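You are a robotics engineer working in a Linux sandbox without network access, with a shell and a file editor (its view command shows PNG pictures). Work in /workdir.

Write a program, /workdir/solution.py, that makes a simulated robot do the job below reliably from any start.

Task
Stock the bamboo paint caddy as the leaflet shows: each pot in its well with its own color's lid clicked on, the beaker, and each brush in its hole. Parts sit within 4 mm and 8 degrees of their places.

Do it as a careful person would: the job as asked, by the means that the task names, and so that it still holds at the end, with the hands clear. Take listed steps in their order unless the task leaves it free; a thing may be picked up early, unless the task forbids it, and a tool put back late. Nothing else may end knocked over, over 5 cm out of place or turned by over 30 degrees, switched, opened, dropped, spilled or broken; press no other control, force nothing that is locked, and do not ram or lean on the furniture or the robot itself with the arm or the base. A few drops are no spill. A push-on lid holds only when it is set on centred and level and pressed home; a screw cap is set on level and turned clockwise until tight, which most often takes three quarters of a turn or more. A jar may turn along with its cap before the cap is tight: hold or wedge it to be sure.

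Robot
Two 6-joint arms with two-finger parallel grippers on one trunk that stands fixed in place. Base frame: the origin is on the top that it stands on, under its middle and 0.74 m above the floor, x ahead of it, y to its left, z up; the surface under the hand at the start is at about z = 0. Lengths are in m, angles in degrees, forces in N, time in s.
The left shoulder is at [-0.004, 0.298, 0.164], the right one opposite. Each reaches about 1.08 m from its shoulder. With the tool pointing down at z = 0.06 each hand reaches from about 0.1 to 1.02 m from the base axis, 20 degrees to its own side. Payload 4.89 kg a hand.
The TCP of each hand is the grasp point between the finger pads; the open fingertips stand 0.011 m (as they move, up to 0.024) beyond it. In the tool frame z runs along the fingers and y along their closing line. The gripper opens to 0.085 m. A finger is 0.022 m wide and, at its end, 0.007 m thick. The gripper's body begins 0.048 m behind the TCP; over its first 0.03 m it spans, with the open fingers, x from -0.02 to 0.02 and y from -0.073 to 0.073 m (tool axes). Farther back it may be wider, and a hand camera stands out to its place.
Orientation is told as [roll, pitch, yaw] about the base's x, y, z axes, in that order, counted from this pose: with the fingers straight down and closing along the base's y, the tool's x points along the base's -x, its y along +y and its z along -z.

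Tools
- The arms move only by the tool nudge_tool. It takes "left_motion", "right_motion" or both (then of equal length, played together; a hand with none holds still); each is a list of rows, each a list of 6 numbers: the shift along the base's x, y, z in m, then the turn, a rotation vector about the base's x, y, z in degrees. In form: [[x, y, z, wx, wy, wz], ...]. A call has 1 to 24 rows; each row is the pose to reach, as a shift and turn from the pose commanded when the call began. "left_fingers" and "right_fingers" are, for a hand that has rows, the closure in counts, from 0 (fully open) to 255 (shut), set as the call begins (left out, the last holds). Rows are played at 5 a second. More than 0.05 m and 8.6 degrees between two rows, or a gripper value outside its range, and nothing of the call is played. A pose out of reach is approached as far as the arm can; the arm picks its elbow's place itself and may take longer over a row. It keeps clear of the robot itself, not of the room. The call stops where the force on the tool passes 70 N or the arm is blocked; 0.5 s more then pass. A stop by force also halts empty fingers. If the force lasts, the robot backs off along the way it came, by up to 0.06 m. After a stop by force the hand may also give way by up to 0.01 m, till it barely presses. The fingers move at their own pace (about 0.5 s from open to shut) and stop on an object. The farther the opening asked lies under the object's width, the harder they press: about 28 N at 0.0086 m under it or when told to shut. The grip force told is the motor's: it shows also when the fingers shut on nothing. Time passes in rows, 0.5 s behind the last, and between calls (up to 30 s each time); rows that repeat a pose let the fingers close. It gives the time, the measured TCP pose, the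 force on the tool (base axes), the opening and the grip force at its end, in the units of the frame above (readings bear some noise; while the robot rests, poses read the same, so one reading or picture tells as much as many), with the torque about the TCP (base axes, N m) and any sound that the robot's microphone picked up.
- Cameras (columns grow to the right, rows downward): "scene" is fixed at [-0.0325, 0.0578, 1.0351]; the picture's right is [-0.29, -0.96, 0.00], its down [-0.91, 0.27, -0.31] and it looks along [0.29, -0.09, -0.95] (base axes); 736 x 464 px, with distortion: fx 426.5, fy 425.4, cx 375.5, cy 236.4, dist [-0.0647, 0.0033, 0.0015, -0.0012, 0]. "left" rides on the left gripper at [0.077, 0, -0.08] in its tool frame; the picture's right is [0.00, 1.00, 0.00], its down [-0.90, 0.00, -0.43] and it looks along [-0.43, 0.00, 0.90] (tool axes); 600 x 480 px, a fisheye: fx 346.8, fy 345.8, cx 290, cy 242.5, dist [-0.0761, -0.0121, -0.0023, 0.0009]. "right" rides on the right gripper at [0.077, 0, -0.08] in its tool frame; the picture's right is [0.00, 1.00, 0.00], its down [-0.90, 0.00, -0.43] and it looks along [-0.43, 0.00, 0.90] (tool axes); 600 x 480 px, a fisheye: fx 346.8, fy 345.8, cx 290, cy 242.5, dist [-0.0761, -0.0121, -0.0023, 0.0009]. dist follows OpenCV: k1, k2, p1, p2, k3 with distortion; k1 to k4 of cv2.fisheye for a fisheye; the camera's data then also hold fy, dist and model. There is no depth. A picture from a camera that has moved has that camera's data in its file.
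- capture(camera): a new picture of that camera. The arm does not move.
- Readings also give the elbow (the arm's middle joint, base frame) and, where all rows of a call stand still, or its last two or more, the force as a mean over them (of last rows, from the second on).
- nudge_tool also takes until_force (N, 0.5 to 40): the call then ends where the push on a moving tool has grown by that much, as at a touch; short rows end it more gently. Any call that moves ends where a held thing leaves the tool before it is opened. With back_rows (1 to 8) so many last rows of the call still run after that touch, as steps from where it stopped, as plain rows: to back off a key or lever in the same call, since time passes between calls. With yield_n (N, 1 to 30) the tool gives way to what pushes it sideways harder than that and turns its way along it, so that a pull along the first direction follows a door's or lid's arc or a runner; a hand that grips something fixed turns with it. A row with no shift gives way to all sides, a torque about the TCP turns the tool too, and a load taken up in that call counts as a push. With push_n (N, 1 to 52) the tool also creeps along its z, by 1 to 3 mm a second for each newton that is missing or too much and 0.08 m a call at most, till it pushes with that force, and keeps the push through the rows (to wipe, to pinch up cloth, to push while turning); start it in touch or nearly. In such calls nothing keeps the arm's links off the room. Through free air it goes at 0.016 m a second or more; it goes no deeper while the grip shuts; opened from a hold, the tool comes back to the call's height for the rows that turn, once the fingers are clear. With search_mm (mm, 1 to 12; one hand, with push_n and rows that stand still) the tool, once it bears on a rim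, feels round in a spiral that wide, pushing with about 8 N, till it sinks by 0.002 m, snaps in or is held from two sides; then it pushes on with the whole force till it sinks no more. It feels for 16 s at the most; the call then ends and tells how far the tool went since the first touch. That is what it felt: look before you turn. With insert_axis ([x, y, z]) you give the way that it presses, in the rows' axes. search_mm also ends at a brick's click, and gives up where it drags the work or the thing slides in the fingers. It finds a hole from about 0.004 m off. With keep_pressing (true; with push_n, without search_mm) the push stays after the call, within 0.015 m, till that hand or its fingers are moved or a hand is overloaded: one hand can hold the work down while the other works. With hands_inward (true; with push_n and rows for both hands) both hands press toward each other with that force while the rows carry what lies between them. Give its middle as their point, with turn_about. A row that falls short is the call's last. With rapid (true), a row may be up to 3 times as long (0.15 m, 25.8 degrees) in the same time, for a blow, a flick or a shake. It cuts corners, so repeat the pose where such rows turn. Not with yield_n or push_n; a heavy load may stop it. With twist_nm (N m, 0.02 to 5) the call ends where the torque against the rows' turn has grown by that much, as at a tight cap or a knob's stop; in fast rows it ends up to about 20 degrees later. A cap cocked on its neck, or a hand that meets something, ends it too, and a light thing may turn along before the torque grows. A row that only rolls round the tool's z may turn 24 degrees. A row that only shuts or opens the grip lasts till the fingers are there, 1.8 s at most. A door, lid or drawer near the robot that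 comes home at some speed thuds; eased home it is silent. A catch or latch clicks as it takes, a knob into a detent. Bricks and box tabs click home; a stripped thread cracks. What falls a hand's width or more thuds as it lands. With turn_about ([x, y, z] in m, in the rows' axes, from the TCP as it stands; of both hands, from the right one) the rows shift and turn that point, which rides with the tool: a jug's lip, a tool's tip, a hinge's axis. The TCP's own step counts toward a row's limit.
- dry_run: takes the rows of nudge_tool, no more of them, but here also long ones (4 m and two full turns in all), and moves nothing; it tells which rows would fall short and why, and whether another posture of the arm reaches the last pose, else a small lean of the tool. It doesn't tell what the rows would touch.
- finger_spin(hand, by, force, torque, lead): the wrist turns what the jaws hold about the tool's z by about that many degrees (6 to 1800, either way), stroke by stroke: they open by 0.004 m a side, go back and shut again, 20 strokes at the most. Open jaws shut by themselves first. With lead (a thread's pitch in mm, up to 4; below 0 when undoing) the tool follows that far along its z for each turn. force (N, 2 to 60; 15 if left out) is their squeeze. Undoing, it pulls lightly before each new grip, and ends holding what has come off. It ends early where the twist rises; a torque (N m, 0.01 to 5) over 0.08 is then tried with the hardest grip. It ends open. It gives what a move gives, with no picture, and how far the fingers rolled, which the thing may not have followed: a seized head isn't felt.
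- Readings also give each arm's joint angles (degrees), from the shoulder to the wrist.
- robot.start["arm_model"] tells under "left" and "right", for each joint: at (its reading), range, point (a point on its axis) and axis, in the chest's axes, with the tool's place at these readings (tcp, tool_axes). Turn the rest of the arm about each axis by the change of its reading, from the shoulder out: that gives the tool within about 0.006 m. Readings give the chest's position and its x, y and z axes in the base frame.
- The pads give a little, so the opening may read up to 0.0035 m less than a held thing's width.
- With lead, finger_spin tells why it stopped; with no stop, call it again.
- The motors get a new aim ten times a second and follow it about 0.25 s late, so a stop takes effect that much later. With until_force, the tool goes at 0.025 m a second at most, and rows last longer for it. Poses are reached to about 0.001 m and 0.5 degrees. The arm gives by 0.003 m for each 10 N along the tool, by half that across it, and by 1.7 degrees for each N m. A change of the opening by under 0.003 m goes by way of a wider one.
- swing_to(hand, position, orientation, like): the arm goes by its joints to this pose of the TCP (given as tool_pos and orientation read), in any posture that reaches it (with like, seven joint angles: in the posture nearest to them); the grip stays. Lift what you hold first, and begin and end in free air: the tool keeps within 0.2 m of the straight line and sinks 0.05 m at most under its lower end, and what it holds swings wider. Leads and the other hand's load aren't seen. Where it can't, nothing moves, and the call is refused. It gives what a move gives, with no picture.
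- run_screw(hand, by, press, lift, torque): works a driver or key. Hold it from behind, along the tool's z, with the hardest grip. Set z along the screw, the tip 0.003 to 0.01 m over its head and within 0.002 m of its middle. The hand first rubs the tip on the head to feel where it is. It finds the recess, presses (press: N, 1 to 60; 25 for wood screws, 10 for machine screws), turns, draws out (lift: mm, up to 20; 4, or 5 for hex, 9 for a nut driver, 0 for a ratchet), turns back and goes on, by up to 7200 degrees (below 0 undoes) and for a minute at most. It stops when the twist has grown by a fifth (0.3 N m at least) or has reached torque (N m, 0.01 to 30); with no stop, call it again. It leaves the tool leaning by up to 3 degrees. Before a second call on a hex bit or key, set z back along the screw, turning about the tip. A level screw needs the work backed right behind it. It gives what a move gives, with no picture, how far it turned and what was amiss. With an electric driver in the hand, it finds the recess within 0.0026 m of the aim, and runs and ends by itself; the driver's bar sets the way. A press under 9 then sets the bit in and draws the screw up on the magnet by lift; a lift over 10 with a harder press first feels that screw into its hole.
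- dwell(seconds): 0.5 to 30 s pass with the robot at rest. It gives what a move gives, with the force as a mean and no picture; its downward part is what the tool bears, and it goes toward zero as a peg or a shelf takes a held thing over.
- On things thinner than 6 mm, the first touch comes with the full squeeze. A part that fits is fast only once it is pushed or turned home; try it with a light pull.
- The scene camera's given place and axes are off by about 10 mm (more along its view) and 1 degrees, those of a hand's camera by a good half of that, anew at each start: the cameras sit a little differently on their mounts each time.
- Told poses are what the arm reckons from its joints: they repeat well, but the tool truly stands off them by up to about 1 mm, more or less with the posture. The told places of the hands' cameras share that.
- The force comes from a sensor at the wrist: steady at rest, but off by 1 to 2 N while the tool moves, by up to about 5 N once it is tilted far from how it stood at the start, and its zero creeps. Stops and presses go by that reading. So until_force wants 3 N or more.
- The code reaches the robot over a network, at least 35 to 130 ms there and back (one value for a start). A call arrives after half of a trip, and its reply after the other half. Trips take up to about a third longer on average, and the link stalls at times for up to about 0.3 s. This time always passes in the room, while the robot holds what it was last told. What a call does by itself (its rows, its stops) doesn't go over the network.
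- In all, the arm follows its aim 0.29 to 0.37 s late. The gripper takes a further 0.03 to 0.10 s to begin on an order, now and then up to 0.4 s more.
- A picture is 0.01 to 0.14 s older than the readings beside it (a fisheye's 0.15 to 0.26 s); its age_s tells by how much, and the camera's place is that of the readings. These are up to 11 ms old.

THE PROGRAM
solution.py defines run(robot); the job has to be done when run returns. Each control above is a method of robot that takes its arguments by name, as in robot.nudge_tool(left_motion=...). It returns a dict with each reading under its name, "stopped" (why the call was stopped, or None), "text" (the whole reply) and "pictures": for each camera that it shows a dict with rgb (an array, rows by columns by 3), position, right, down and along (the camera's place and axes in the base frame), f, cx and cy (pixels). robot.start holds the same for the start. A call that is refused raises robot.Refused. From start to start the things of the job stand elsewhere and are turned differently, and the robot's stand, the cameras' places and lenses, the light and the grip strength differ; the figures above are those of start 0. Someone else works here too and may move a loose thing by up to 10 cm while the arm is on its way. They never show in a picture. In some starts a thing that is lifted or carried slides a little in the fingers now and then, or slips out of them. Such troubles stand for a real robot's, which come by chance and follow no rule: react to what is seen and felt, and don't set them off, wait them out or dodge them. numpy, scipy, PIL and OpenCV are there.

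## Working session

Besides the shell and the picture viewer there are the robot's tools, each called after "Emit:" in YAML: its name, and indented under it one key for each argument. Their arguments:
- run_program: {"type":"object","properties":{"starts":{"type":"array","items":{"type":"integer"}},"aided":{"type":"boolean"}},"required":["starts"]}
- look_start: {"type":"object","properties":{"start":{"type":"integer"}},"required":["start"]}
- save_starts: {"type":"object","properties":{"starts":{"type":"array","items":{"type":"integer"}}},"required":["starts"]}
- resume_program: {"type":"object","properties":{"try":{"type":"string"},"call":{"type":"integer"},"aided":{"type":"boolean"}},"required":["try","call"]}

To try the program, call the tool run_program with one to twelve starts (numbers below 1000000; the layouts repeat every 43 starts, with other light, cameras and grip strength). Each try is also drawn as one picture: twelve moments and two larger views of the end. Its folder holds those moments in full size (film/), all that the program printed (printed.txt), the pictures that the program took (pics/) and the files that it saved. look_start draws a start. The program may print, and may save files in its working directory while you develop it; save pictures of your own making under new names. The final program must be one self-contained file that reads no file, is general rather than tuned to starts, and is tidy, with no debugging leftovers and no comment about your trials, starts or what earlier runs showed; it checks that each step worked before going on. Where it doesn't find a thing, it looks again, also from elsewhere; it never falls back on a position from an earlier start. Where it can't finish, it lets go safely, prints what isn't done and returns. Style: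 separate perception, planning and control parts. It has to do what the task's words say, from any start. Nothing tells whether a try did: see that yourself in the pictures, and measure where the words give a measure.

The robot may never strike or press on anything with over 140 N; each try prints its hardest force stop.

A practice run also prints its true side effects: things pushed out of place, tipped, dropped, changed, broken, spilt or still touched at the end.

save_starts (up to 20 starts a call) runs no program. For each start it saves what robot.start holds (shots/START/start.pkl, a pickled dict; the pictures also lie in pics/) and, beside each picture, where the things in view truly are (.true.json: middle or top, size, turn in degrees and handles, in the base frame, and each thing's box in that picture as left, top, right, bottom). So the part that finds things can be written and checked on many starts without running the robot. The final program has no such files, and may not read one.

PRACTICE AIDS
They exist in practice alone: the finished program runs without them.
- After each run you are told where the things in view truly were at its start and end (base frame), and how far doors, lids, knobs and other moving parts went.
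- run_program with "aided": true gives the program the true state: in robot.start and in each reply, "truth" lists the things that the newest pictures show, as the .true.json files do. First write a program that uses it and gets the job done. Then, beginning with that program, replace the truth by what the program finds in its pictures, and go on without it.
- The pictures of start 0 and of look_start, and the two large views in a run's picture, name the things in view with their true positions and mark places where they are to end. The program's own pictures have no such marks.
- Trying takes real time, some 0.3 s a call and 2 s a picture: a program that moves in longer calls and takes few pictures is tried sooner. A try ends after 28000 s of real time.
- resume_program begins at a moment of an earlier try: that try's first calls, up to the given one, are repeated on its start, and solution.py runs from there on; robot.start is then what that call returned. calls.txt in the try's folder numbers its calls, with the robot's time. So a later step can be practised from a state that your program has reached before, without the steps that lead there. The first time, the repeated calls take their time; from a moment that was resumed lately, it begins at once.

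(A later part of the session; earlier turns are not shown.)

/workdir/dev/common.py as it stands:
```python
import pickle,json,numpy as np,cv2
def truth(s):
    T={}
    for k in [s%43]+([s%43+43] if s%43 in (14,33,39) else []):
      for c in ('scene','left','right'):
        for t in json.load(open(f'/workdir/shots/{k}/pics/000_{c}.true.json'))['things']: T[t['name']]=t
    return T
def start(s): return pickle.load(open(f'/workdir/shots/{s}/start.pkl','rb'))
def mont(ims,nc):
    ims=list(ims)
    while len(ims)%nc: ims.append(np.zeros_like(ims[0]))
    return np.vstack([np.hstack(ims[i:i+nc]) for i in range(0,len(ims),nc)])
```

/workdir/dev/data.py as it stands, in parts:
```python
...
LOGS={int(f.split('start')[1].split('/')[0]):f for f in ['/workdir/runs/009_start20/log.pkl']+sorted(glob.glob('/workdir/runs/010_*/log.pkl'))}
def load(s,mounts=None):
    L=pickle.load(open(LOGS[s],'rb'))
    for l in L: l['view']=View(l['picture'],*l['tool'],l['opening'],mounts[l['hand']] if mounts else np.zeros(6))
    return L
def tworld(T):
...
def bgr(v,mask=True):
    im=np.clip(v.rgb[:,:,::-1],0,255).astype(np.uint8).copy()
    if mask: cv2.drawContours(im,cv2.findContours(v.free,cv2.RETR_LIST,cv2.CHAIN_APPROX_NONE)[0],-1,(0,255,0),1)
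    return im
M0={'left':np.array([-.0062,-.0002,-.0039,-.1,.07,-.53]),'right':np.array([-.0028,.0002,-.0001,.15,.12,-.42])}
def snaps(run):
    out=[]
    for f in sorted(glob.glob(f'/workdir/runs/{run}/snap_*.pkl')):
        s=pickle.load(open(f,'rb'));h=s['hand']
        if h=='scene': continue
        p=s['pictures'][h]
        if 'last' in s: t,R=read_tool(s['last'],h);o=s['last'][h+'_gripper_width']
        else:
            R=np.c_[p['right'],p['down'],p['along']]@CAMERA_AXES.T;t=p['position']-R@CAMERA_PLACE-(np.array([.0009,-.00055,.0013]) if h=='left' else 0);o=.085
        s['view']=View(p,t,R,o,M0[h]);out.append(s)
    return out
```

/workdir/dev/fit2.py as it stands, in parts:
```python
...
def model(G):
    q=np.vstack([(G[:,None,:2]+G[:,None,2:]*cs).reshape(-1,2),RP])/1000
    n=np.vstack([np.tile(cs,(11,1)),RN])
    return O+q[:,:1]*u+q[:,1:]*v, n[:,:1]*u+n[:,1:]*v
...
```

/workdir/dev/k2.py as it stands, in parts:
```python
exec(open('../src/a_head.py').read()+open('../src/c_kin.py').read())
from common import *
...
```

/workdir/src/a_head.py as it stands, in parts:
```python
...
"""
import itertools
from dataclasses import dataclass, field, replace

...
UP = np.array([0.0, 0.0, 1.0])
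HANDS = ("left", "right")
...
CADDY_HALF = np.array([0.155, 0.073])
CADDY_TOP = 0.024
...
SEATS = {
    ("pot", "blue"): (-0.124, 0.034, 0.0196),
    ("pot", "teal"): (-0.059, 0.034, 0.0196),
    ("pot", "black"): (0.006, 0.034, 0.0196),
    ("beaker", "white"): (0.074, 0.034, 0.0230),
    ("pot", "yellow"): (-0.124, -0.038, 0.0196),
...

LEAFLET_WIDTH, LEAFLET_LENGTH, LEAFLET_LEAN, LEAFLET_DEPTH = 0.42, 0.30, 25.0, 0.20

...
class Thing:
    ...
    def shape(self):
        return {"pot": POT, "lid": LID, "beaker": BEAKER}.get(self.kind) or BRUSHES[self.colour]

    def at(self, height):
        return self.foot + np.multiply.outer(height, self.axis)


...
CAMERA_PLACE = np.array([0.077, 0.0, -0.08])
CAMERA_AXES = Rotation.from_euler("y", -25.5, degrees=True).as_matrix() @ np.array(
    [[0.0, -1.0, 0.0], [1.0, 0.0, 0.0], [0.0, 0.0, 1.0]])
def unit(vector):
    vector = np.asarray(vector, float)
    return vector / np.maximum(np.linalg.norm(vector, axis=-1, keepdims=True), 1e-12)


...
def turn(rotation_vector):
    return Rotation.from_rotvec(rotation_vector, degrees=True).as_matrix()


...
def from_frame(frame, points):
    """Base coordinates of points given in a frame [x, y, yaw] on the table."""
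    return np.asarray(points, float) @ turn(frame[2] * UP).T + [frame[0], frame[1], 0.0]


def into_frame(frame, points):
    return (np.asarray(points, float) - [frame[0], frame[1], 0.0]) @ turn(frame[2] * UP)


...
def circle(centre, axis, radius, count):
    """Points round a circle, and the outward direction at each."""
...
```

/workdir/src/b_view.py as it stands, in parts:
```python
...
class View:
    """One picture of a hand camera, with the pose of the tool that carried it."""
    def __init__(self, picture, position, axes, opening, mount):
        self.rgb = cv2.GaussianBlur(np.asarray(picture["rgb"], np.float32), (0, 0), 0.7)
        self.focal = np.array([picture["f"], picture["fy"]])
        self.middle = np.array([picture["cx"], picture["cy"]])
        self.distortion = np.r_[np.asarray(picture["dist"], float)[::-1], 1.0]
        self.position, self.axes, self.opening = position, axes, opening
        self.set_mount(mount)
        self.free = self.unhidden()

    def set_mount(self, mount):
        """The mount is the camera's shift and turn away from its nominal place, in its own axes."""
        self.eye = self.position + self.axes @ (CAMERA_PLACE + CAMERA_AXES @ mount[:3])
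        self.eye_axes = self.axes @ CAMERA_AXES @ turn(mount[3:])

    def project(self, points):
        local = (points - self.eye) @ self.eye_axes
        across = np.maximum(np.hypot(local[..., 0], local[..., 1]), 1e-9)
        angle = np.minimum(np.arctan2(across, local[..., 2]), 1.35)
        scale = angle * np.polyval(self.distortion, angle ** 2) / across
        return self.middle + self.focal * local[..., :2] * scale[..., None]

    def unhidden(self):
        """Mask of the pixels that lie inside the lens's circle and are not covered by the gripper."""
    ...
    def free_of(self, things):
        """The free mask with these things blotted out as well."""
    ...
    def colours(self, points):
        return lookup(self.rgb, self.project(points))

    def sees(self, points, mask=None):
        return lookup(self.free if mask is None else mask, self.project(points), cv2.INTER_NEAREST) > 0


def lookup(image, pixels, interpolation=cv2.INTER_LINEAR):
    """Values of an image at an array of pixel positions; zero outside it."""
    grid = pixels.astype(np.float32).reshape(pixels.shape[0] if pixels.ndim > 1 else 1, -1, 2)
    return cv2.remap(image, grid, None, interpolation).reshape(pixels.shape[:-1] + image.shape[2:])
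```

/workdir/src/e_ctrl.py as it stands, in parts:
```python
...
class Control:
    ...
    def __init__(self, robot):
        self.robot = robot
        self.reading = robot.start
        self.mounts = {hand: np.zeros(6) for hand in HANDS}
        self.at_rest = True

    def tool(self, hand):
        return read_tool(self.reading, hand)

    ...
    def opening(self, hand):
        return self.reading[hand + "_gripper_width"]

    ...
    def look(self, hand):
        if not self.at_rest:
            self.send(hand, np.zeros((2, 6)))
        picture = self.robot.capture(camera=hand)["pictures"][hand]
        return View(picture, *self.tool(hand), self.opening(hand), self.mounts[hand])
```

View /workdir/dev/v1.png

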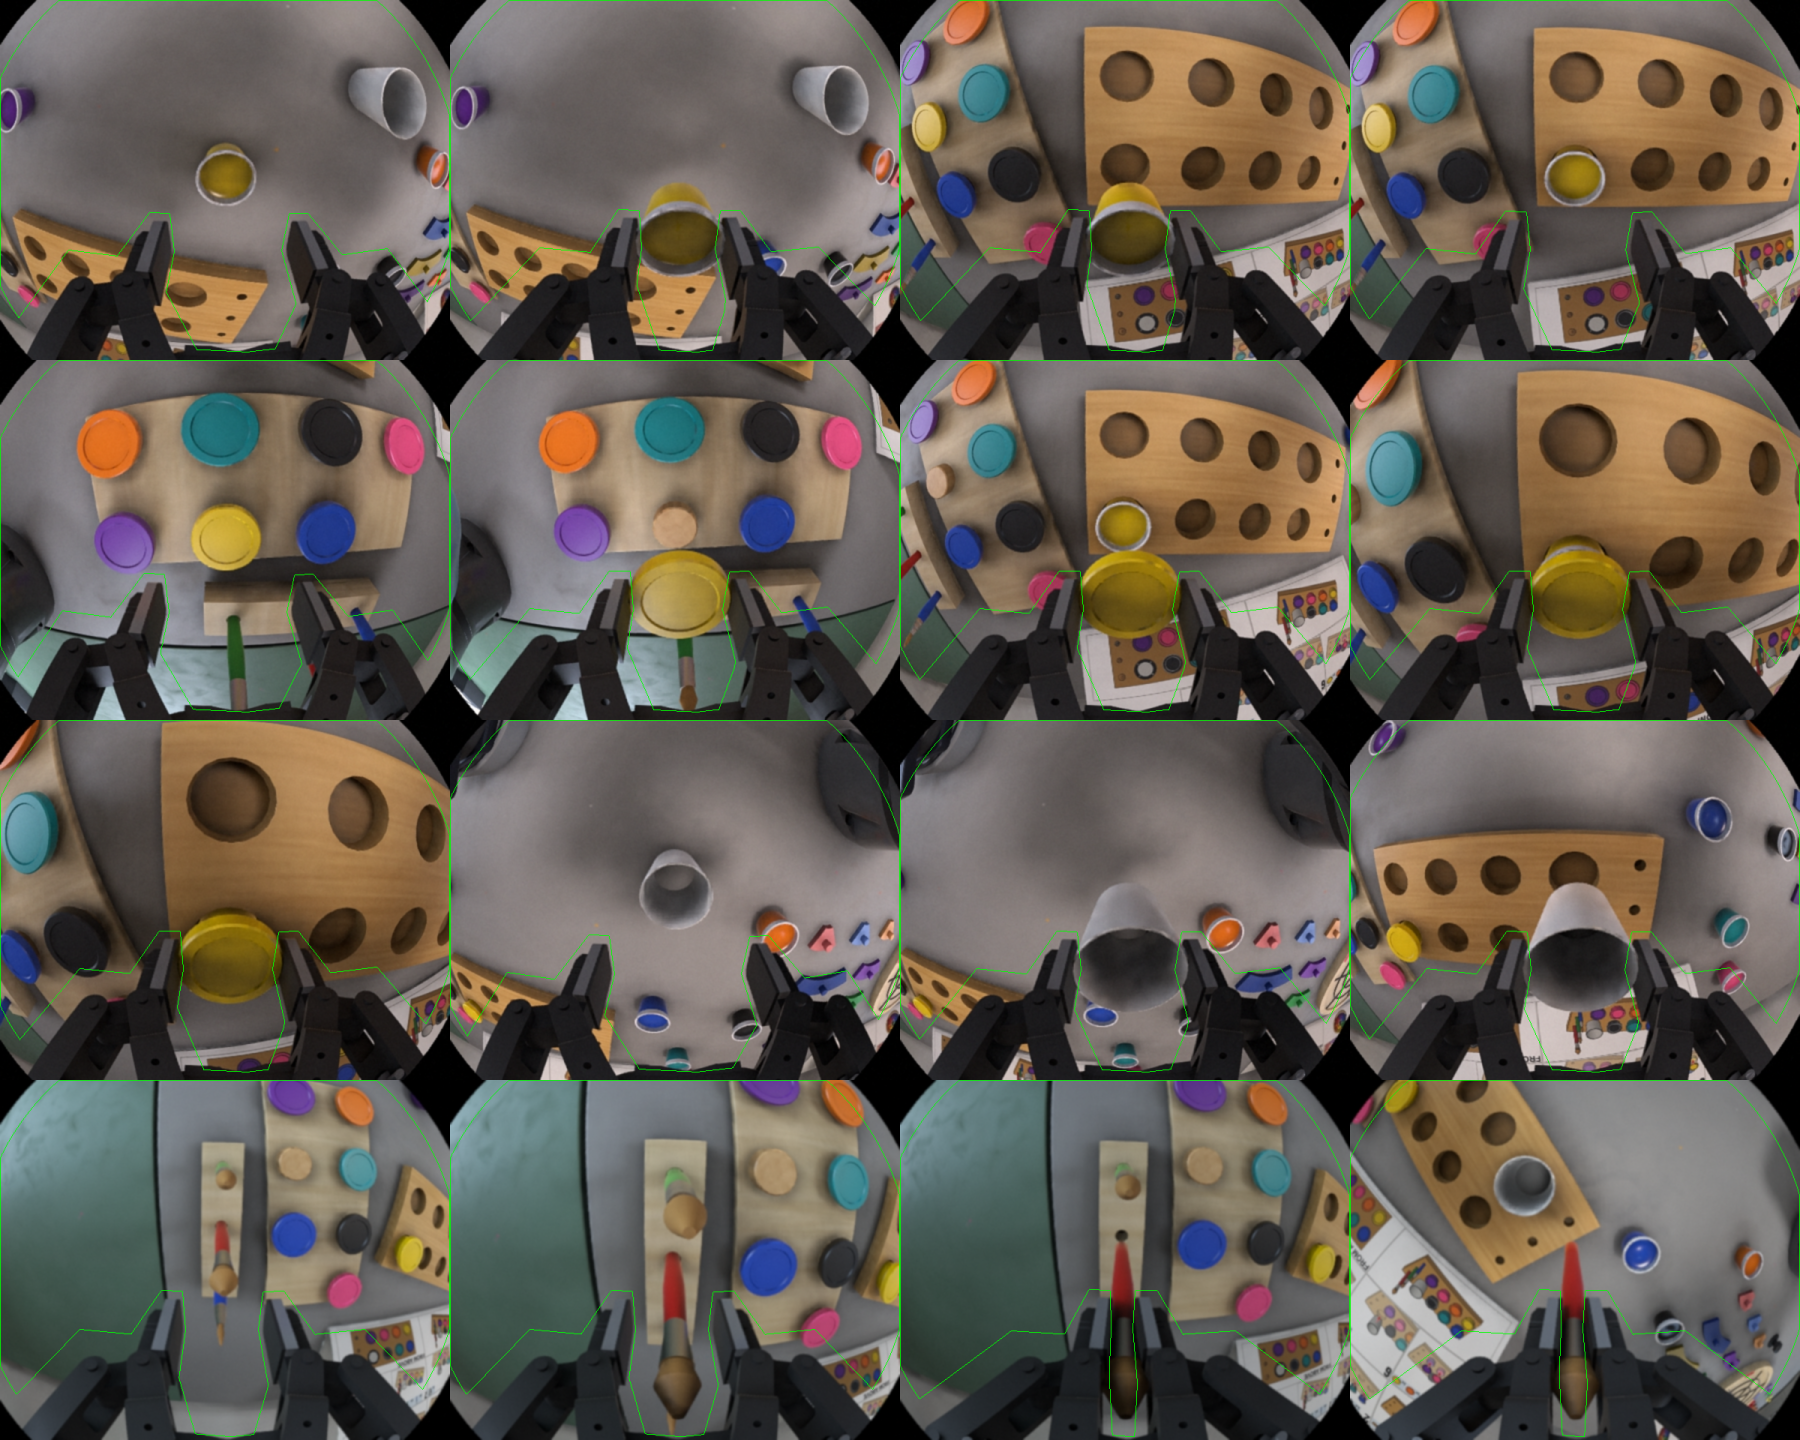

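```bash
cd /workdir && python - <<'E'
s=open('src/b_view.py').read()
s=s.replace('''        self.set_mount(mount)
        self.free = self.unhidden()

    def set_mount(self, mount):
        """The mount is the camera's shift and turn away from its nominal place, in its own axes."""
        self.eye = self.position + self.axes @ (CAMERA_PLACE + CAMERA_AXES @ mount[:3])
        self.eye_axes = self.axes @ CAMERA_AXES @ turn(mount[3:])
''','''        self.eye, self.eye_axes = self.camera(mount)
        self.free = self.unhidden()
        self.rgb /= colour_cast(self.rgb[self.free > 0][::7])

    def camera(self, mount):
        """The mount is the camera's shift and turn away from its nominal place, in its own axes."""
        return (self.position + self.axes @ (CAMERA_PLACE + CAMERA_AXES @ mount[:3]),
                self.axes @ CAMERA_AXES @ turn(mount[3:]))

    def mounted(self, mount):
        view = copy.copy(self)
        view.eye, view.eye_axes = self.camera(mount)
        return view
''')
s+='''def tint(rgb):
    """The colour without its brightness: zero for grey."""
    shade = np.log(rgb + 12)
    return shade - shade.mean(-1, keepdims=True)


def colour_cast(pixels):
    """The colour of what is grey in truth, which the table, the wall and the paper are."""
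    grey = np.zeros(3)
    for spread in (0.25, 0.12, 0.08):
        alike = np.linalg.norm(tint(pixels) - grey, axis=-1) < spread
        if alike.mean() > 0.05:
            grey = np.median(tint(pixels[alike]), axis=0)
    return np.exp(grey)


'''
open('src/b_view.py','w').write(s)
s=open('src/a_head.py').read()
s=s.replace('import itertools\n','import copy\nimport itertools\n')
open('src/a_head.py','w').write(s)
E
mv src/b_view.py src/b1_view.py
cat > src/b2_fit.py <<'E'
PROFILE_STEP = 0.25


def slope(profiles):
    """Change per pixel along profiles that run outward across an edge."""
    return gaussian_filter1d(profiles, 0.7 / PROFILE_STEP, axis=1, order=1, mode="nearest") / PROFILE_STEP


def brightening(rgb):
    return slope(np.log(rgb[..., 0] + 100)) * 2


def whitening(rgb):
    return slope(np.log(rgb.min(-1) + 100)) * 2


def wood_ending(rgb):
    return slope((rgb[..., 2] - rgb[..., 0]) / 100)


def any_change(rgb):
    change = slope(np.log(rgb + 100)) * 2
    return np.linalg.norm(change - 0.5 * change.mean(-1, keepdims=True), axis=-1)


def colour_ending(hue):
    return lambda rgb: slope(-colourfulness(rgb, hue) / 100)


def chroma(rgb):
    """Colours as complex numbers: the angle is the hue, and white glare adds nothing."""
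    return rgb @ np.exp(2j * np.pi * np.arange(3) / 3).astype(np.complex64)


def colourfulness(rgb, hue):
    turned = chroma(rgb) * np.complex64(np.exp(-1j * np.radians(hue)))
    return np.maximum(turned.real - 1.5 * abs(turned.imag), 0)


@dataclass(frozen=True)
class Edge:
    """A line that is to show in a view; seen from there, its outer side is right of its direction."""
    view: View
    points: np.ndarray
    directions: np.ndarray
    cue: callable
    mask: np.ndarray = None

    def search(self, reach):
        """For each point: the pixel, the outward normal, the offset to the edge, whether it is in view and found."""
        view = self.view
        pixels = view.project(self.points)
        normals = unit(view.project(self.points + 1e-4 * self.directions) - pixels)[:, ::-1] * [-1, 1]
        width = max(2.0, reach * view.focal[0] / np.linalg.norm(self.points.mean(0) - view.eye))
        count = int(width / PROFILE_STEP) + 8
        steps = PROFILE_STEP * np.arange(-count, count + 1)
        response = self.cue(lookup(view.rgb, pixels[:, None] + steps[:, None] * normals[:, None]))
        response *= (response == maximum_filter(response, (1, 5))) & (abs(steps) <= width)
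        best = (response * np.exp(-0.5 * (steps / width) ** 2)).argmax(1)
        mask = view.free if self.mask is None else self.mask
        seen = view.sees(self.points, mask)
        clear = lookup(mask, pixels + steps[best, None] * normals, cv2.INTER_NEAREST) > 0
        return pixels, normals, steps[best], seen, seen & clear & (response.max(1) > 0.025)


@dataclass(frozen=True)
class Fit:
    """A fitted model; support is the share of its lines in view that truly show there."""
    value: object
    support: float
    in_view: float


def fit_edges(model, outline, spread, reach):
    """Varies the numbers of model(numbers), each about zero with its spread, till its outline lies on the edges."""
    spread = np.asarray(spread, float)
    numbers = np.zeros(len(spread))
    for width in reach * np.array([1.0, 0.7, 0.4, 0.2, 0.0]):
        edges = outline(model(numbers * spread))
        pixels, normals, offsets, seen, found = map(np.concatenate, zip(*(edge.search(width) for edge in edges)))
        if found.sum() < 6:
            return Fit(model(numbers * spread), 0.0, seen.mean())
        effects = []
        for nudge in 0.01 * np.eye(len(spread)):
            moved = [edge.view.project(edge.points) for edge in outline(model((numbers + nudge) * spread))]
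            effects.append(((np.vstack(moved) - pixels) * normals).sum(1) / 0.01)
        effects, offsets = np.array(effects).T[found], offsets[found]
        step = np.zeros(len(spread))
        for _ in range(12):
            misses = offsets - effects @ step
            scale = max(0.4, np.median(abs(misses)))
            weighted = effects.T / (1 + (misses / scale) ** 2) ** 2
            step = np.linalg.solve(weighted @ effects + np.eye(len(spread)), weighted @ offsets - numbers)
        numbers = numbers + step
    return Fit(model(numbers * spread), (abs(offsets - effects @ step) < 0.9).sum() / seen.sum(), seen.mean())


def caddy_outline(caddy, view, mask=None):
    """The rims of the wells and holes, and those edges of the top that face away from the camera."""
    rings = [circle(from_frame(caddy, [x, y, CADDY_TOP]), UP, radius, 32 if radius > 0.01 else 12)
             for x, y, radius in SEATS.values()]
    points, outward = map(np.vstack, zip(*rings))
    corners = from_frame(caddy, [[*(CADDY_HALF * signs), CADDY_TOP] for signs in ((1, -1), (1, 1), (-1, 1), (-1, -1))])
    sides = np.roll(corners, -1, axis=0) - corners
    border = (corners + np.linspace(0.04, 0.96, 24)[:, None, None] * sides).reshape(-1, 3)
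    directions = np.tile(unit(sides), (24, 1))
    border[((view.eye - border) * np.cross(directions, UP)).sum(1) > 0, 2] = 0.0
    return [Edge(view, points, np.cross(UP, outward), brightening, mask), Edge(view, border, directions, wood_ending, mask)]


def fit_caddy(view, caddy, hiding=(), reach=0.008):
    mask = view.free_of(hiding)
    return fit_edges(lambda change: caddy + change, lambda frame: caddy_outline(frame, view, mask), (0.01, 0.01, 4.0), reach)


MOUNT_SPREAD = (0.005, 0.005, 0.005, 0.6, 0.6, 0.6)


def fit_mount(views, caddy, mount, reach):
    """The caddy's frame and the camera's mount that agree best with these views of one camera."""
    def outline(value):
        return [edge for view in views for edge in caddy_outline(value[0], view.mounted(value[1]))]

    return fit_edges(lambda change: (caddy + change[:3], mount + change[3:]), outline, (0.02, 0.02, 4.0) + MOUNT_SPREAD, reach)


E
cat > src/b3_find.py <<'E'
TABLE_LOW, TABLE_HIGH = np.array([-0.12, -0.88]), np.array([0.80, 0.56])


def table_grid(step, around=None, within=None):
    """A grid of points on the whole table, or on the part of it around a place."""
    low, high = (TABLE_LOW, TABLE_HIGH) if around is None else (around[:2] - within, around[:2] + within)
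    x, y = np.mgrid[low[0]:high[0]:step, low[1]:high[1]:step]
    return np.stack([x, y, 0 * x], -1)


def stencil_grid(step, within):
    count = int(within / step)
    x, y = np.mgrid[-count:count + 1, -count:count + 1] * step
    return np.stack([x, y, 0 * x], -1)


def correlate(image, stencil):
    return cv2.filter2D(image.astype(np.float32), -1, stencil.astype(np.float32), borderType=cv2.BORDER_CONSTANT)


def peaks(scores, size, least, most):
    """Indices of the highest local maxima."""
    found = np.argwhere((scores == maximum_filter(scores, size)) & (scores > least))
    return [tuple(index) for index in found[np.argsort(-scores[tuple(found.T)])[:most]]]


def mosaic(views, points, measure):
    """The mean of a measure of the colour at these points, over the views that see them."""
    seen = np.array([view.sees(points) for view in views])
    return (seen * [measure(view.colours(points)) for view in views]).sum(0) / np.maximum(seen.sum(0), 1)


def woodiness(rgb):
    return np.clip(colourfulness(rgb, WOOD_HUE) / (rgb.max(-1) + 10), 0, 0.42)


def spot_caddy(views, around=None):
    """The frame of the bamboo-coloured rectangle, roughly, and maybe turned by half a turn."""
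    step = 0.004
    grid = table_grid(step, around, 0.32)
    wood = mosaic(views, grid + CADDY_TOP * UP, woodiness)
    best = []
    for yaw in range(0, 180, 3):
        beyond = (abs(into_frame([0, 0, yaw], stencil_grid(step, 0.2))[..., :2]) - CADDY_HALF).max(-1)
        scores = correlate(wood, np.clip(-beyond / step, -1, 1) * (beyond < 0.02))
        index = np.unravel_index(scores.argmax(), scores.shape)
        best.append((scores[index], *grid[index][:2], yaw))
    return np.array(max(best)[1:])


def calibrate(views, around):
    """Finds the empty caddy and the camera's mount from views of one camera; None if they do not agree."""
    alone = []
    for view in views:
        rough = spot_caddy([view], around)
        fits = [fit_mount([view], rough + [0, 0, flip], np.zeros(6), 0.012) for flip in (0, 180)]
        best = max(fits, key=lambda fit: fit.support)
        if best.support > 0.6 and best.in_view > 0.6:
            alone.append((view, *best.value))
    if len(alone) < 3:
        return None
    marks = np.array([[x, y, CADDY_TOP] for x, y, _ in SEATS.values()])

    def misses(numbers):
        gaps = [view.mounted(numbers[3:]).project(from_frame(numbers[:3], marks))
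                - view.mounted(mount).project(from_frame(caddy, marks)) for view, caddy, mount in alone]
        return np.r_[np.ravel(gaps), numbers[3:] / MOUNT_SPREAD]

    numbers = least_squares(misses, np.r_[alone[0][1], np.zeros(6)], x_scale="jac").x
    return fit_mount([view for view, _, _ in alone], numbers[:3], numbers[3:], 0.002)


E
sed -i 's/^LEAFLET_WIDTH, LEAFLET_LENGTH/WOOD_HUE = 33\nLEAFLET_WIDTH, LEAFLET_LENGTH/' src/a_head.py
cd dev && cat > t2.py <<'E'
from data import *
import time
M={}
for s in LOGS:
    L=load(s);w=tworld(L[-1]['truth']);t=time.time()
    r=spot_caddy([l['view'] for l in L if l['tag']=='survey'])
    print(s,'spot',(r-w.caddy)*[1000,1000,1],round(time.time()-t,1))
    M[s]={}
    for h in HANDS:
        t=time.time();V=[l['view'] for l in L if l['tag']=='cal' and l['hand']==h]
        f=calibrate(V,r)
        if f is None: print(h,'none');continue
        M[s][h]=f.value[1]
        print('  ',h,len(V),(f.value[0]-w.caddy)*[1000,1000,1],f.value[1]*[1e3,1e3,1e3,1,1,1],round(f.support,2),round(f.in_view,2),round(time.time()-t,1),np.array([v.eye[2] for v in V]))
        print('     ',*[np.r_[(g.value-f.value[0])[:2]*1000,g.support] for g in (fit_caddy(v.mounted(f.value[1]),f.value[0]) for v in V)])
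pickle.dump(M,open('mounts.pkl','wb'))
E
python t2.py
```

```text
20 spot [ -4.   3. 179.] 0.4
   left 3 [  0.35  -0.37 360.16] [-6.28 -3.81  0.2  -0.65  0.11  0.08] 0.94 0.91 1.0 [0.27 0.19 0.24]
      [ 0.02 -0.01  0.89] [-0.11  0.04  0.95] [ 0.01 -0.    0.98]
   right 4 [  0.08  -0.13 360.66] [ 0.95  1.39  4.71 -0.44  0.15  0.16] 0.98 0.93 1.3 [0.23 0.29 0.21 0.23]
      [-0.07  0.11  0.99] [-0.05 -0.05  0.99] [ 0.09 -0.    1.  ] [-0.07 -0.    0.98]
11 spot [ -1.   1. 180.] 0.3
   left 4 [  0.37  -0.15 359.99] [-4.63  0.52 -6.73 -0.16  0.54  0.36] 0.94 0.94 1.4 [0.24 0.29 0.21 0.23]
      [0.1  0.02 0.95] [0.03 0.04 0.91] [ 0.02 -0.14  0.94] [-0.09  0.09  0.97]
   right 4 [  0.16   0.04 360.61] [ 0.56 -0.25 -2.74 -0.24  0.26 -0.21] 0.99 0.94 1.4 [0.23 0.29 0.21 0.23]
      [ 0.11 -0.06  0.99] [-0.07 -0.1   0.99] [-0.03  0.01  0.99] [0.   0.15 0.99]
24 spot [ 1. -5.  1.] 0.3
   left 4 [-0.47 -0.64  0.97] [-5.15  0.52  5.47  0.34  1.4  -0.63] 0.84 0.92 1.3 [0.23 0.29 0.21 0.23]
      [-0.2  -0.04  0.8 ] [-0.06 -0.02  0.79] [0.05 0.11 0.86] [ 0.   -0.07  0.81]
   right 4 [-0.11 -0.71  0.35] [-2.21  0.25 -3.62 -0.21 -0.05  0.06] 0.99 0.94 1.3 [0.23 0.29 0.21 0.23]
      [-0.03  0.02  0.99] [0.05 0.03 1.  ] [ 0.02 -0.    0.98] [-0.03 -0.04  0.98]
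3 spot [  8.  -3. 180.] 0.3
   left 4 [ -0.08   0.25 360.25] [ 4.31 -7.44  0.04  0.28  0.03 -0.21] 0.95 0.93 1.3 [0.23 0.29 0.21 0.23]
      [ 0.01 -0.02  0.99] [-0.14  0.19  0.92] [ 0.02 -0.06  0.95] [0.02 0.1  0.98]
   right 4 [  0.5    0.3  360.14] [ 5.54 -3.04 -3.24 -1.15  0.08 -0.15] 0.96 0.94 1.3 [0.23 0.29 0.21 0.23]
      [ 0.02 -0.02  0.92] [-0.02 -0.01  0.96] [-0.01  0.01  0.99] [ 0.03 -0.    0.93]
33 spot [  6.   3. 178.] 0.3
   left 4 [  0.2   -0.04 360.22] [  0.31  -4.15 -10.4    0.41   0.36  -1.06] 0.97 0.94 1.3 [0.23 0.29 0.21 0.23]
      [ 0.05 -0.13  0.98] [-0.21 -0.02  0.99] [-0.05  0.02  0.98] [0.09 0.18 0.98]
   right 4 [  0.46   0.76 360.14] [ 3.33 -2.27  4.36  0.49  0.39  0.01] 0.99 0.93 1.3 [0.24 0.29 0.21 0.23]
      [-0.02  0.03  1.  ] [-0.   -0.02  0.99] [0.03 0.01 1.  ] [-0.03 -0.02  0.99]
36 spot [ 1.  5. -1.] 0.3
   left 3 [ 0.35  0.37 -0.65] [-1.06 -0.81  8.32  0.26 -0.4  -0.03] 0.95 0.99 1.0 [0.31 0.29 0.28]
      [ 0.01 -0.03  0.94] [ 0.03 -0.32  0.96] [-0.05  0.13  0.97]
   right 4 [0.21 0.12 0.21] [-0.84  0.89 -0.4   0.    0.21 -0.48] 0.99 0.94 1.3 [0.23 0.29 0.21 0.24]
      [-0.1  0.   1. ] [ 0.06 -0.05  0.98] [-0.02  0.2   0.97] [ 0.02 -0.09  1.  ]
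5 spot [  6.   3. 180.] 0.3
   left 4 [  0.26   0.82 360.03] [  2.83  -3.83 -14.31   0.16   0.57   0.3 ] 0.96 0.97 1.3 [0.23 0.29 0.28 0.23]
      [ 0.01 -0.02  0.94] [0.07 0.01 0.97] [0.02 0.   0.98] [-0.   -0.    0.92]
   right 4 [  0.36   0.5  359.59] [ 0.96  4.32  5.33 -0.17 -0.39  0.13] 0.98 0.93 1.3 [0.23 0.29 0.21 0.24]
      [0.04 0.05 1.  ] [-0.09 -0.18  0.98] [0.09 0.01 0.98] [-0.12  0.03  0.99]
```

```bash
cd /workdir/dev && cat > t3.py <<'E'
from data import *
M=pickle.load(open('mounts.pkl','rb'))
def crop(v,p,half,size=300,draw=[]):
    c=v.project(p);r=half*v.focal[0]/np.linalg.norm(p-v.eye);k=size/2/r
    A=np.array([[k,0,size/2-k*c[0]],[0,k,size/2-k*c[1]]])
    im=cv2.warpAffine(bgr(v,False),A,(size,size),flags=cv2.INTER_CUBIC)
    for pts,col in draw:
        for q in (v.project(pts)-c)*k+size/2: cv2.circle(im,(q*16).round().astype(int).tolist(),12,col,-1,cv2.LINE_AA,4)
    return im
if __name__=='__main__':
  ims=[]
  for s in (3,11,33,20):
    L=load(s,M[s])
    for tag in ('hover pot black','grasp pot black','hover pot orange','hover lid black','grasp lid black','hover lid yellow','hover beaker white','grasp beaker white','hover brush blue','grasp brush blue','hover brush green','grasp brush green'):
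        l=[l for l in L if l['tag']==tag]
        if not l: ims.append(np.zeros((300,300,3),np.uint8));continue
        l=l[0];t=tworld(l['truth']).things[tuple(tag.split()[1:])]
        ims.append(crop(l['view'],t.at(t.shape.height*.6),.036 if t.kind!='brush' else .045))
  cv2.imwrite('v1.png',mont(ims[:36],6))
E
python t3.py
```

```text
(no output)
```

View /workdir/dev/v1.png

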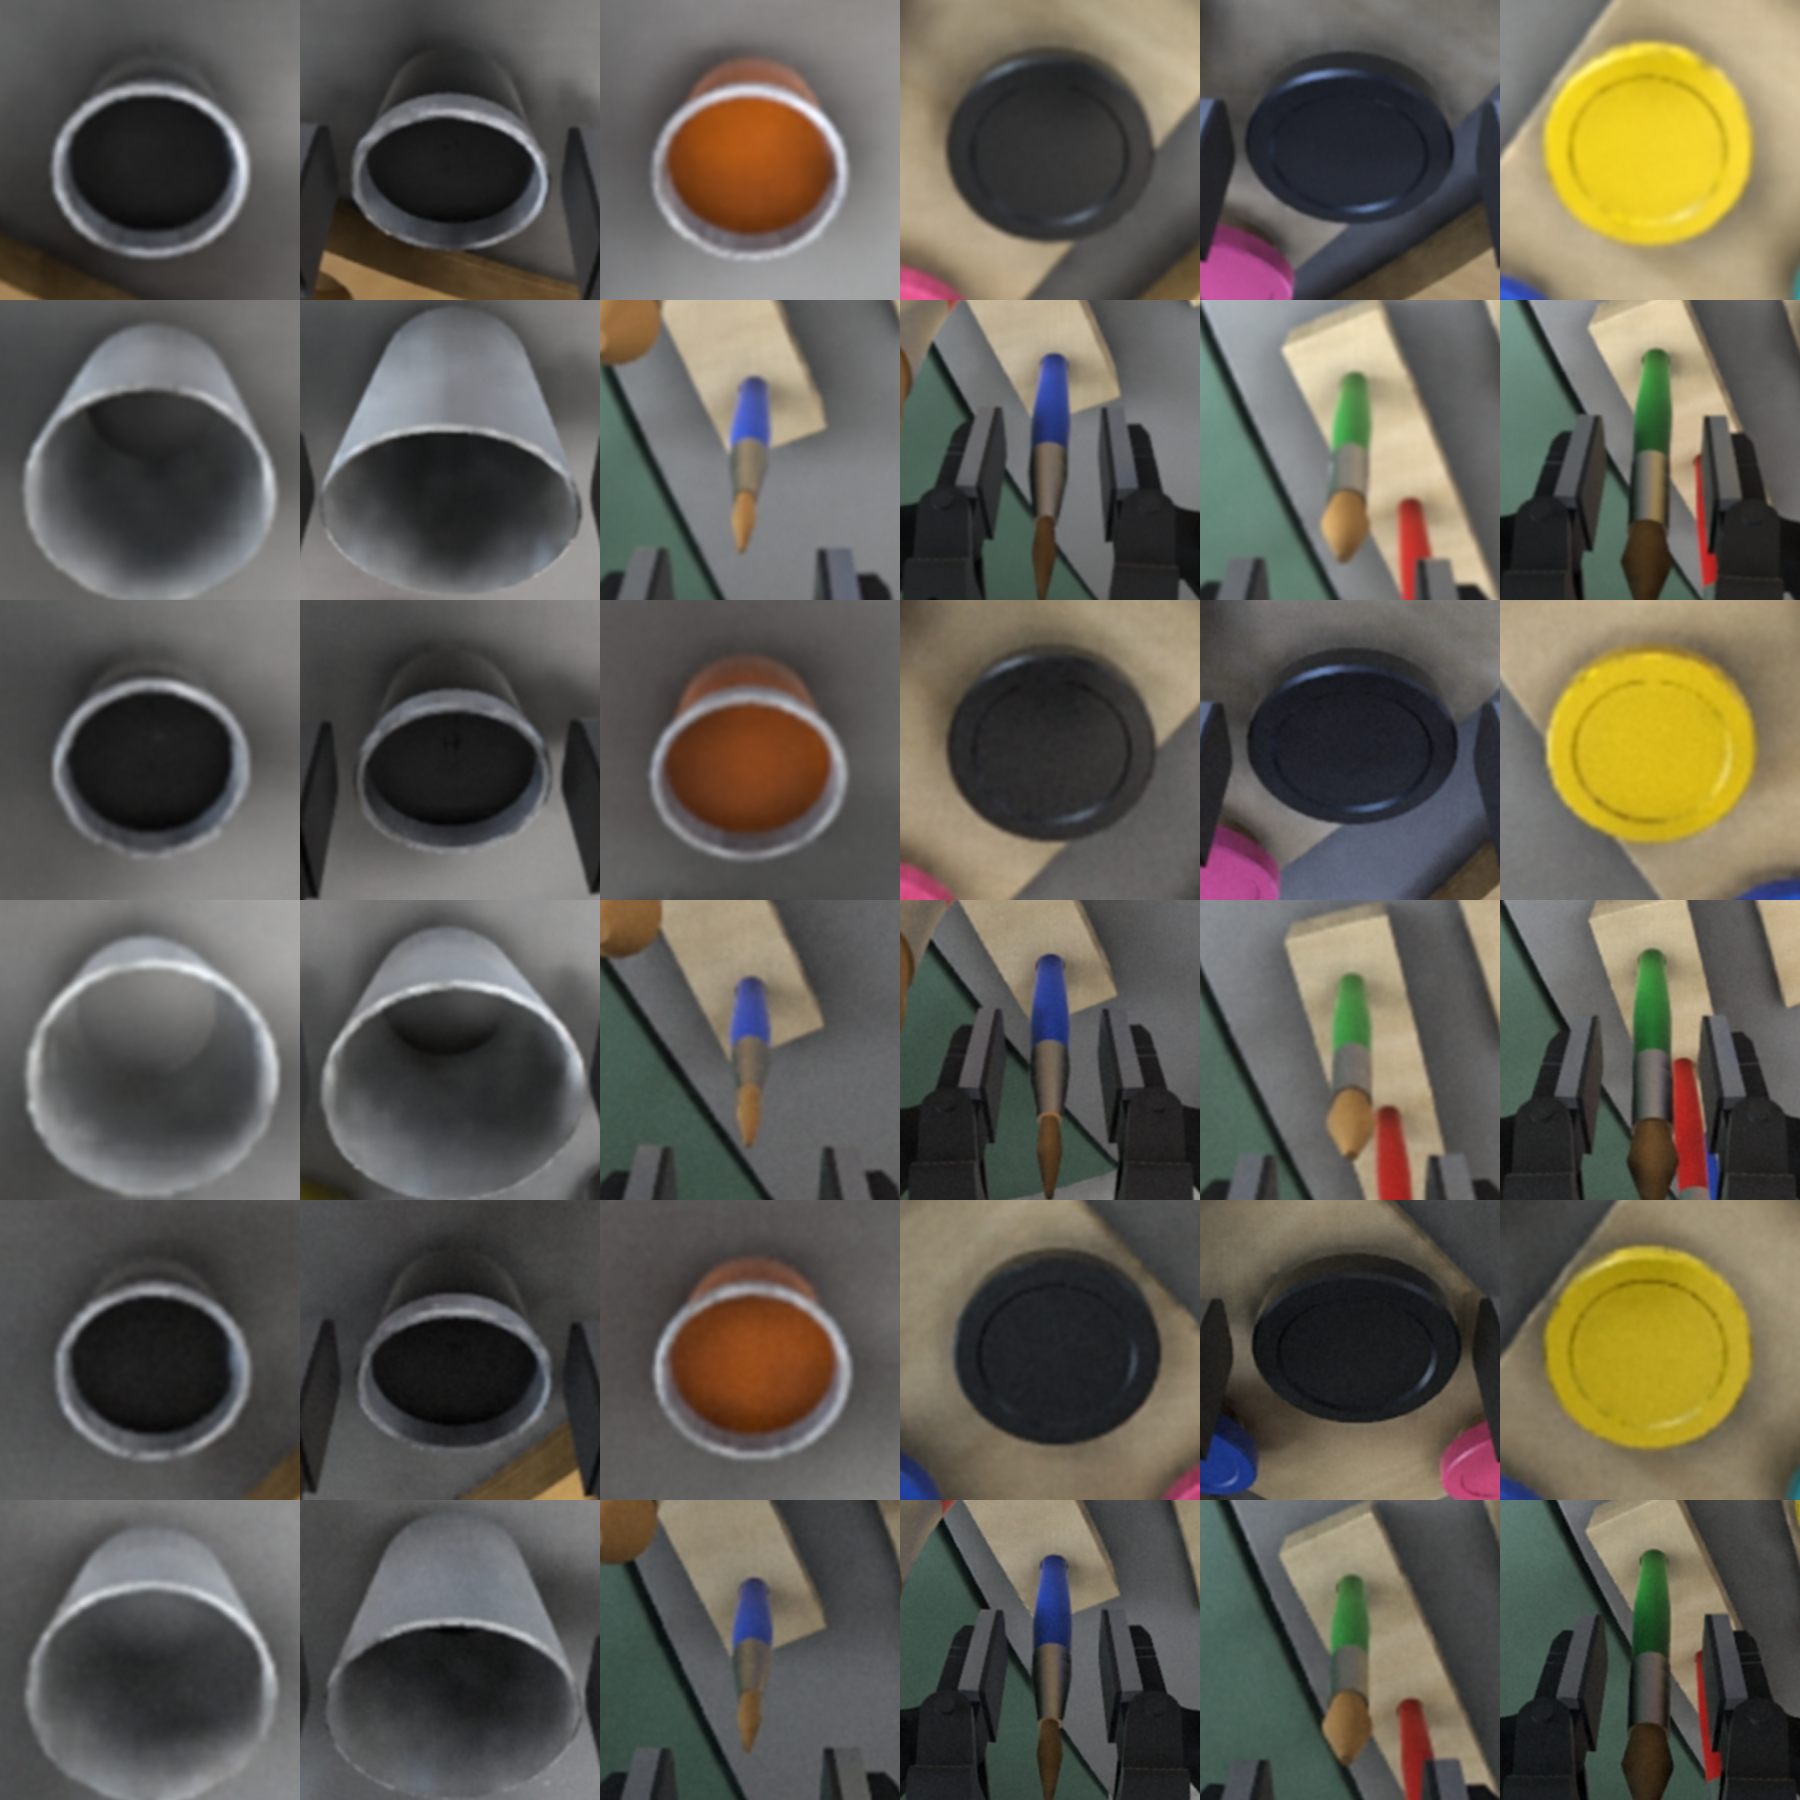

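```bash
cd /workdir/dev && cat > t4.py <<'E'
from data import *
for s in LOGS:
    L=load(s)
    for h in HANDS:
        o=[]
        for l in L:
            if l['hand']==h and not any(k in l['tag'] for k in ('lid','brush')):
                rgb=cv2.GaussianBlur(l['picture']['rgb'].astype(np.float32),(0,0),.7);c=np.log(colour_cast(rgb[l['view'].free>0][::7]));o.append(f'{100*c[0]:.0f},{100*c[2]:.0f}')
        print(s,h,*o)
for s in range(0,43,3):
    st=start(s);print(s,*[100*np.log(colour_cast(st['pictures'][h]['rgb'][20:290,60:540].reshape(-1,3).astype(np.float32))) for h in HANDS])
E
python t4.py
```

```text
20 left 4,-3 3,-2 3,-2 4,-4 3,-2 3,-2 3,-2 3,-2 3,-2 3,-2 3,-2 4,-3 4,-3
20 right 1,-0 1,-0 1,-0 1,-0 1,-0 1,-0
11 left 2,-2 2,-1 2,-2 3,-3 2,-2 2,-1 1,-1 2,-2 2,-2 2,-2 2,-2 3,-3 3,-3 3,-3
11 right 2,-1 1,0 2,-1 2,-1 2,-1 2,-1 3,-2
24 left 1,-1 0,-1 1,-1 2,-2 0,-1 1,-1 1,-1 1,-1 1,-2 1,-2 1,-2 1,-2
24 right -0,0 -1,2 -0,1 -0,1 -0,1 -0,1 -0,1
3 left 2,-3 2,-2 3,-3 3,-3 2,-2 2,-2 2,-2 2,-2 3,-3 2,-3 2,-3 3,-3 3,-3 3,-3
3 right -4,3 -5,4 -4,3 -4,3 -4,2 -4,3 -5,4
33 left 3,-2 2,-2 3,-2 3,-3 2,-2 2,-1 2,-1 2,-2 2,-2 3,-2 3,-2 3,-3 3,-2 3,-2
33 right -9,7 -10,8 -10,8 -9,7 -9,7 -9,7 -8,6
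36 left 2,-2 2,-2 3,-2 3,-3 2,-1 1,-1 1,-1 2,-1 2,-2 2,-2 3,-3 2,-2 2,-2
36 right 7,-6 7,-5 7,-5 7,-5 7,-5 7,-5 8,-6
5 left -0,1 -0,1 -0,1 1,0 -1,2 -1,2 -1,2 -1,2 -1,1 -0,1 0,0 1,0
5 right 2,-1 2,-1 2,-1 2,-1 2,-1 2,-1 3,-2
0 [ 5.21 -1.62 -3.58] [-1.86  0.01  1.9 ]
3 [ 2.89  0.04 -2.98] [-19.04  11.13   8.63]
6 [ 1.91  0.   -1.85] [-14.29   9.85   4.64]
9 [ 1.1   0.   -1.01] [ 2.07 -1.   -0.95]
12 [-1.55 -1.8   3.33] [-15.3    9.73   6.48]
15 [ 1.32 -1.31  0.01] [-3.99 -0.99  5.02]
18 [ 0.77  0.   -0.77] [-8.08  8.58 -0.72]
21 [-0.4  -0.48  0.89] [-0.59  0.02  0.53]
24 [ 1.13  0.5  -1.64] [-1.3  -0.33  1.62]
27 [-0.98  0.66  0.25] [-1.96 -0.6   2.54]
30 [ 0.94 -0.15 -0.82] [ 2.84  0.01 -2.63]
33 [ 3.2  -0.45 -2.73] [-23.36  12.2   11.58]
36 [ 2.38 -0.31 -2.08] [-7.41  7.99 -0.01]
39 [ 0.48  1.12 -1.58] [-10.99  11.37  -0.66]
42 [ 1.6  -0.55 -1.06] [-0.29 -0.81  1.21]
```

```bash
cd /workdir && ls src dev/*.py dev/*.pkl && cat src/b1_view.py | head -40
```

```text
dev/common.py
dev/data.py
dev/fit1.py
dev/fit2.py
dev/fit3.py
dev/k1.py
dev/k2.py
dev/k3.py
dev/layouts.py
dev/montage.py
dev/mounts.pkl
dev/pl1.py
dev/spy.py
dev/t1.py
dev/t2.py
dev/t3.py
dev/t4.py
dev/x1.py
dev/x2.py
dev/x3.py
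dev/x4.py
dev/xlib.py

src:
a_head.py
b1_view.py
b2_fit.py
b3_find.py
c_kin.py
d_plan.py
e_ctrl.py
# ======================================================================================
# Perception
# ======================================================================================

class View:
    """One picture of a hand camera, with the pose of the tool that carried it."""

    def __init__(self, picture, position, axes, opening, mount):
        self.rgb = cv2.GaussianBlur(np.asarray(picture["rgb"], np.float32), (0, 0), 0.7)
        self.focal = np.array([picture["f"], picture["fy"]])
        self.middle = np.array([picture["cx"], picture["cy"]])
        self.distortion = np.r_[np.asarray(picture["dist"], float)[::-1], 1.0]
        self.position, self.axes, self.opening = position, axes, opening
        self.eye, self.eye_axes = self.camera(mount)
        self.free = self.unhidden()
        self.rgb /= colour_cast(self.rgb[self.free > 0][::7])

    def camera(self, mount):
        """The mount is the camera's shift and turn away from its nominal place, in its own axes."""
        return (self.position + self.axes @ (CAMERA_PLACE + CAMERA_AXES @ mount[:3]),
                self.axes @ CAMERA_AXES @ turn(mount[3:]))

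    def mounted(self, mount):
        view = copy.copy(self)
        view.eye, view.eye_axes = self.camera(mount)
        return view

    def project(self, points):
        local = (points - self.eye) @ self.eye_axes
        across = np.maximum(np.hypot(local[..., 0], local[..., 1]), 1e-9)
        angle = np.minimum(np.arctan2(across, local[..., 2]), 1.35)
        scale = angle * np.polyval(self.distortion, angle ** 2) / across
        return self.middle + self.focal * local[..., :2] * scale[..., None]

    def unhidden(self):
        """Mask of the pixels that lie inside the lens's circle and are not covered by the gripper."""
        mask = np.zeros(self.rgb.shape[:2], np.uint8)
        cv2.circle(mask, self.middle.astype(int).tolist(), int(0.93 * self.focal[0]), 1, -1)
        half, tip = self.opening / 2, fingertip_reach(self.opening)
        sections = [(0.012, half - 0.001, half + 0.009, tip + 0.001), (0.012, half - 0.001, half + 0.016, tip - 0.036),
```

```bash
cd /workdir && python - <<'E'
s=open('src/b1_view.py').read()
s=s.replace("opening, mount):\n        self.rgb","opening, mount, cast=None):\n        self.rgb")
s=s.replace("        self.rgb /= colour_cast(self.rgb[self.free > 0][::7])\n","        self.cast = colour_cast(self.rgb[self.free > 0][::7]) if cast is None else cast\n        self.rgb /= self.cast\n")
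open('src/b1_view.py','w').write(s)
s=open('src/e_ctrl.py').read()
s=s.replace("        self.at_rest = True\n","        self.casts = {}\n        self.at_rest = True\n")
s=s.replace("        return View(picture, *self.tool(hand), self.opening(hand), self.mounts[hand])\n","        view = View(picture, *self.tool(hand), self.opening(hand), self.mounts[hand], self.casts.get(hand))\n        self.casts[hand] = view.cast\n        return view\n")
open('src/e_ctrl.py','w').write(s)
s=open('dev/data.py').read()
s=s.replace("    for l in L: l['view']=View(l['picture'],*l['tool'],l['opening'],mounts[l['hand']] if mounts else np.zeros(6))","    cs={}\n    for l in L: l['view']=View(l['picture'],*l['tool'],l['opening'],mounts[l['hand']] if mounts else np.zeros(6),cs.get(l['hand']));cs[l['hand']]=l['view'].cast")
s=s.replace("    out=[]\n","    out=[];cs={}\n").replace("View(p,t,R,o,M0[h]);","View(p,t,R,o,M0[h],cs.get(h));cs[h]=s['view'].cast;")
s+='''
def crop(v,p,half,size=300,draw=[],txt=None):
    c=v.project(p);r=half*v.focal[0]/np.linalg.norm(p-v.eye);k=size/2/r
    A=np.array([[k,0,size/2-k*c[0]],[0,k,size/2-k*c[1]]])
    im=cv2.warpAffine(bgr(v,False),A,(size,size),flags=cv2.INTER_CUBIC)
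    for pts,col in draw:
        for q in (v.project(pts)-c)*k+size/2: cv2.circle(im,(q*16).round().astype(int).tolist(),14,col,-1,cv2.LINE_AA,4)
    if txt: cv2.putText(im,txt,(3,14),0,.45,(255,255,255),1,cv2.LINE_AA)
    return im
MOUNTS=pickle.load(open('/workdir/dev/mounts.pkl','rb'))
'''
open('dev/data.py','w').write(s)
E
cd dev && cat > g1.py <<'E'
# fit the geometry of the outlines from many views
from data import *
def rim(thing,view,rings,outer,count=48):
    _,outward=circle(thing.foot,thing.axis,1,count);e=view.eye-thing.foot
    h,r=np.array(rings).T
    ang=(r-(outward@e)[:,None])/(e@thing.axis-h)
    k=ang.argmax(1) if outer else ang.argmin(1)
    return thing.at(h[k])+r[k,None]*outward,np.cross(thing.axis,outward),k
def flanks(thing,view,prof,n=12):
    h0,r0=np.array(prof).T;h=np.linspace(h0[0],h0[-1],n+2)[1:-1];r=np.interp(h,h0,r0);sl=(np.interp(h+1e-3,h0,r0)-np.interp(h-1e-3,h0,r0))/2e-3
    e=view.eye-thing.foot;ez=e@thing.axis;t=e-ez*thing.axis;d=np.linalg.norm(t);t=t/d
    c=np.clip((r+sl*(ez-h))/d,-1,1)[:,None];P=[];D=[]
    for s in (-1,1):
        o=c*t+s*np.sqrt(1-c*c)*np.cross(thing.axis,t);P.append(thing.at(h)+r[:,None]*o);D.append(s*(thing.axis+sl[:,None]*o))
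    return np.vstack(P),np.vstack(D)
def ridge(rgb): return -gaussian_filter1d(np.log(rgb.mean(-1)+30),1.2/PROFILE_STEP,axis=1,order=2,mode='nearest',truncate=6)/PROFILE_STEP**2*2
def groove(rgb): return -ridge(rgb)
def anyc(rgb):
    change = slope(np.log(rgb + 30))*1.3
    return np.linalg.norm(change - 0.4 * change.mean(-1, keepdims=True), axis=-1)
def pot(t,v,g):
    p,d,_=rim(t,v,[(.036,g[0]),(g[1],g[2])],False);E=[Edge(v,p,d,whitening)]
    p,o=circle(t.at(.0355),t.axis,g[3],32);E.append(Edge(v,p,np.cross(t.axis,o),ridge))
    p,d,_=rim(t,v,[(0.001,g[4]),(.035,g[5])],True);E.append(Edge(v,p,d,anyc))
    return E
def lid(t,v,g):
    p,d,_=rim(t,v,[(0,g[0]),(g[1],g[2])],True);E=[Edge(v,p,d,anyc)]
    p,o=circle(t.at(g[3]),t.axis,g[4],32);E.append(Edge(v,p,np.cross(t.axis,o),groove))
    return E
def beaker(t,v,g):
    p,o=circle(t.at(g[0]),t.axis,g[1],48);E=[Edge(v,p,np.cross(t.axis,o),ridge)]
    E.append(Edge(v,*flanks(t,v,[(0,g[2]),(.06,g[3])]),anyc))
    return E
G={'pot':(pot,[.0197,.029,.0193,.0205,.017,.0218]),'lid':(lid,[.0255,.007,.0255,.008,.0195]),'beaker':(beaker,[.062,.026,.020,.0265])}
if __name__=='__main__':
 for kind,(f,g0) in G.items():
  R=[]
  for s in LOGS:
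    L=load(s,MOUNTS[s])
    for l in L:
      if l['tag'].startswith('hover '+kind):
        name=tuple(l['tag'].split()[1:]);t=tworld(l['truth']).things[name]
        if s==36 and name==('pot','black'): continue
        V=[m['view'] for m in L if m['hand']==l['hand'] and m['view'].sees(circle(t.at(t.shape.height),UP,.015,8)[0]).all() and np.linalg.norm(m['view'].eye-t.foot)<.27]
        r=fit_edges(lambda c:(replace(t,foot=t.foot+np.r_[c[:2],0]),g0+c[2:]),lambda x:[e for v in V for e in f(x[0],v,x[1])],[.003]*2+[.001]*len(g0),.0015)
        R.append(np.r_[(r.value[0].foot-t.foot)[:2]*1e3,r.value[1]*1e3,r.support,len(V)])
  R=np.array(R);print(kind,len(R));print(np.median(R,0));print(R.std(0))
E
python g1.py
```

```text
pot 26
[ 0.06  0.19 19.74 28.62 18.95 20.93 16.97 22.34  0.83  2.  ]
[0.42 0.44 0.19 0.17 0.15 0.18 0.2  0.11 0.13 0.99]
lid 27
[ 0.26 -0.07 24.91  6.94 24.86  7.71 18.45  0.69  3.  ]
[0.42 0.3  0.25 0.31 0.16 0.36 0.28 0.13 1.57]
beaker 5
[ 0.09  0.22 62.54 26.06 20.71 26.64  0.78  3.  ]
[0.24 0.22 0.4  0.05 0.18 0.14 0.11 0.89]
```

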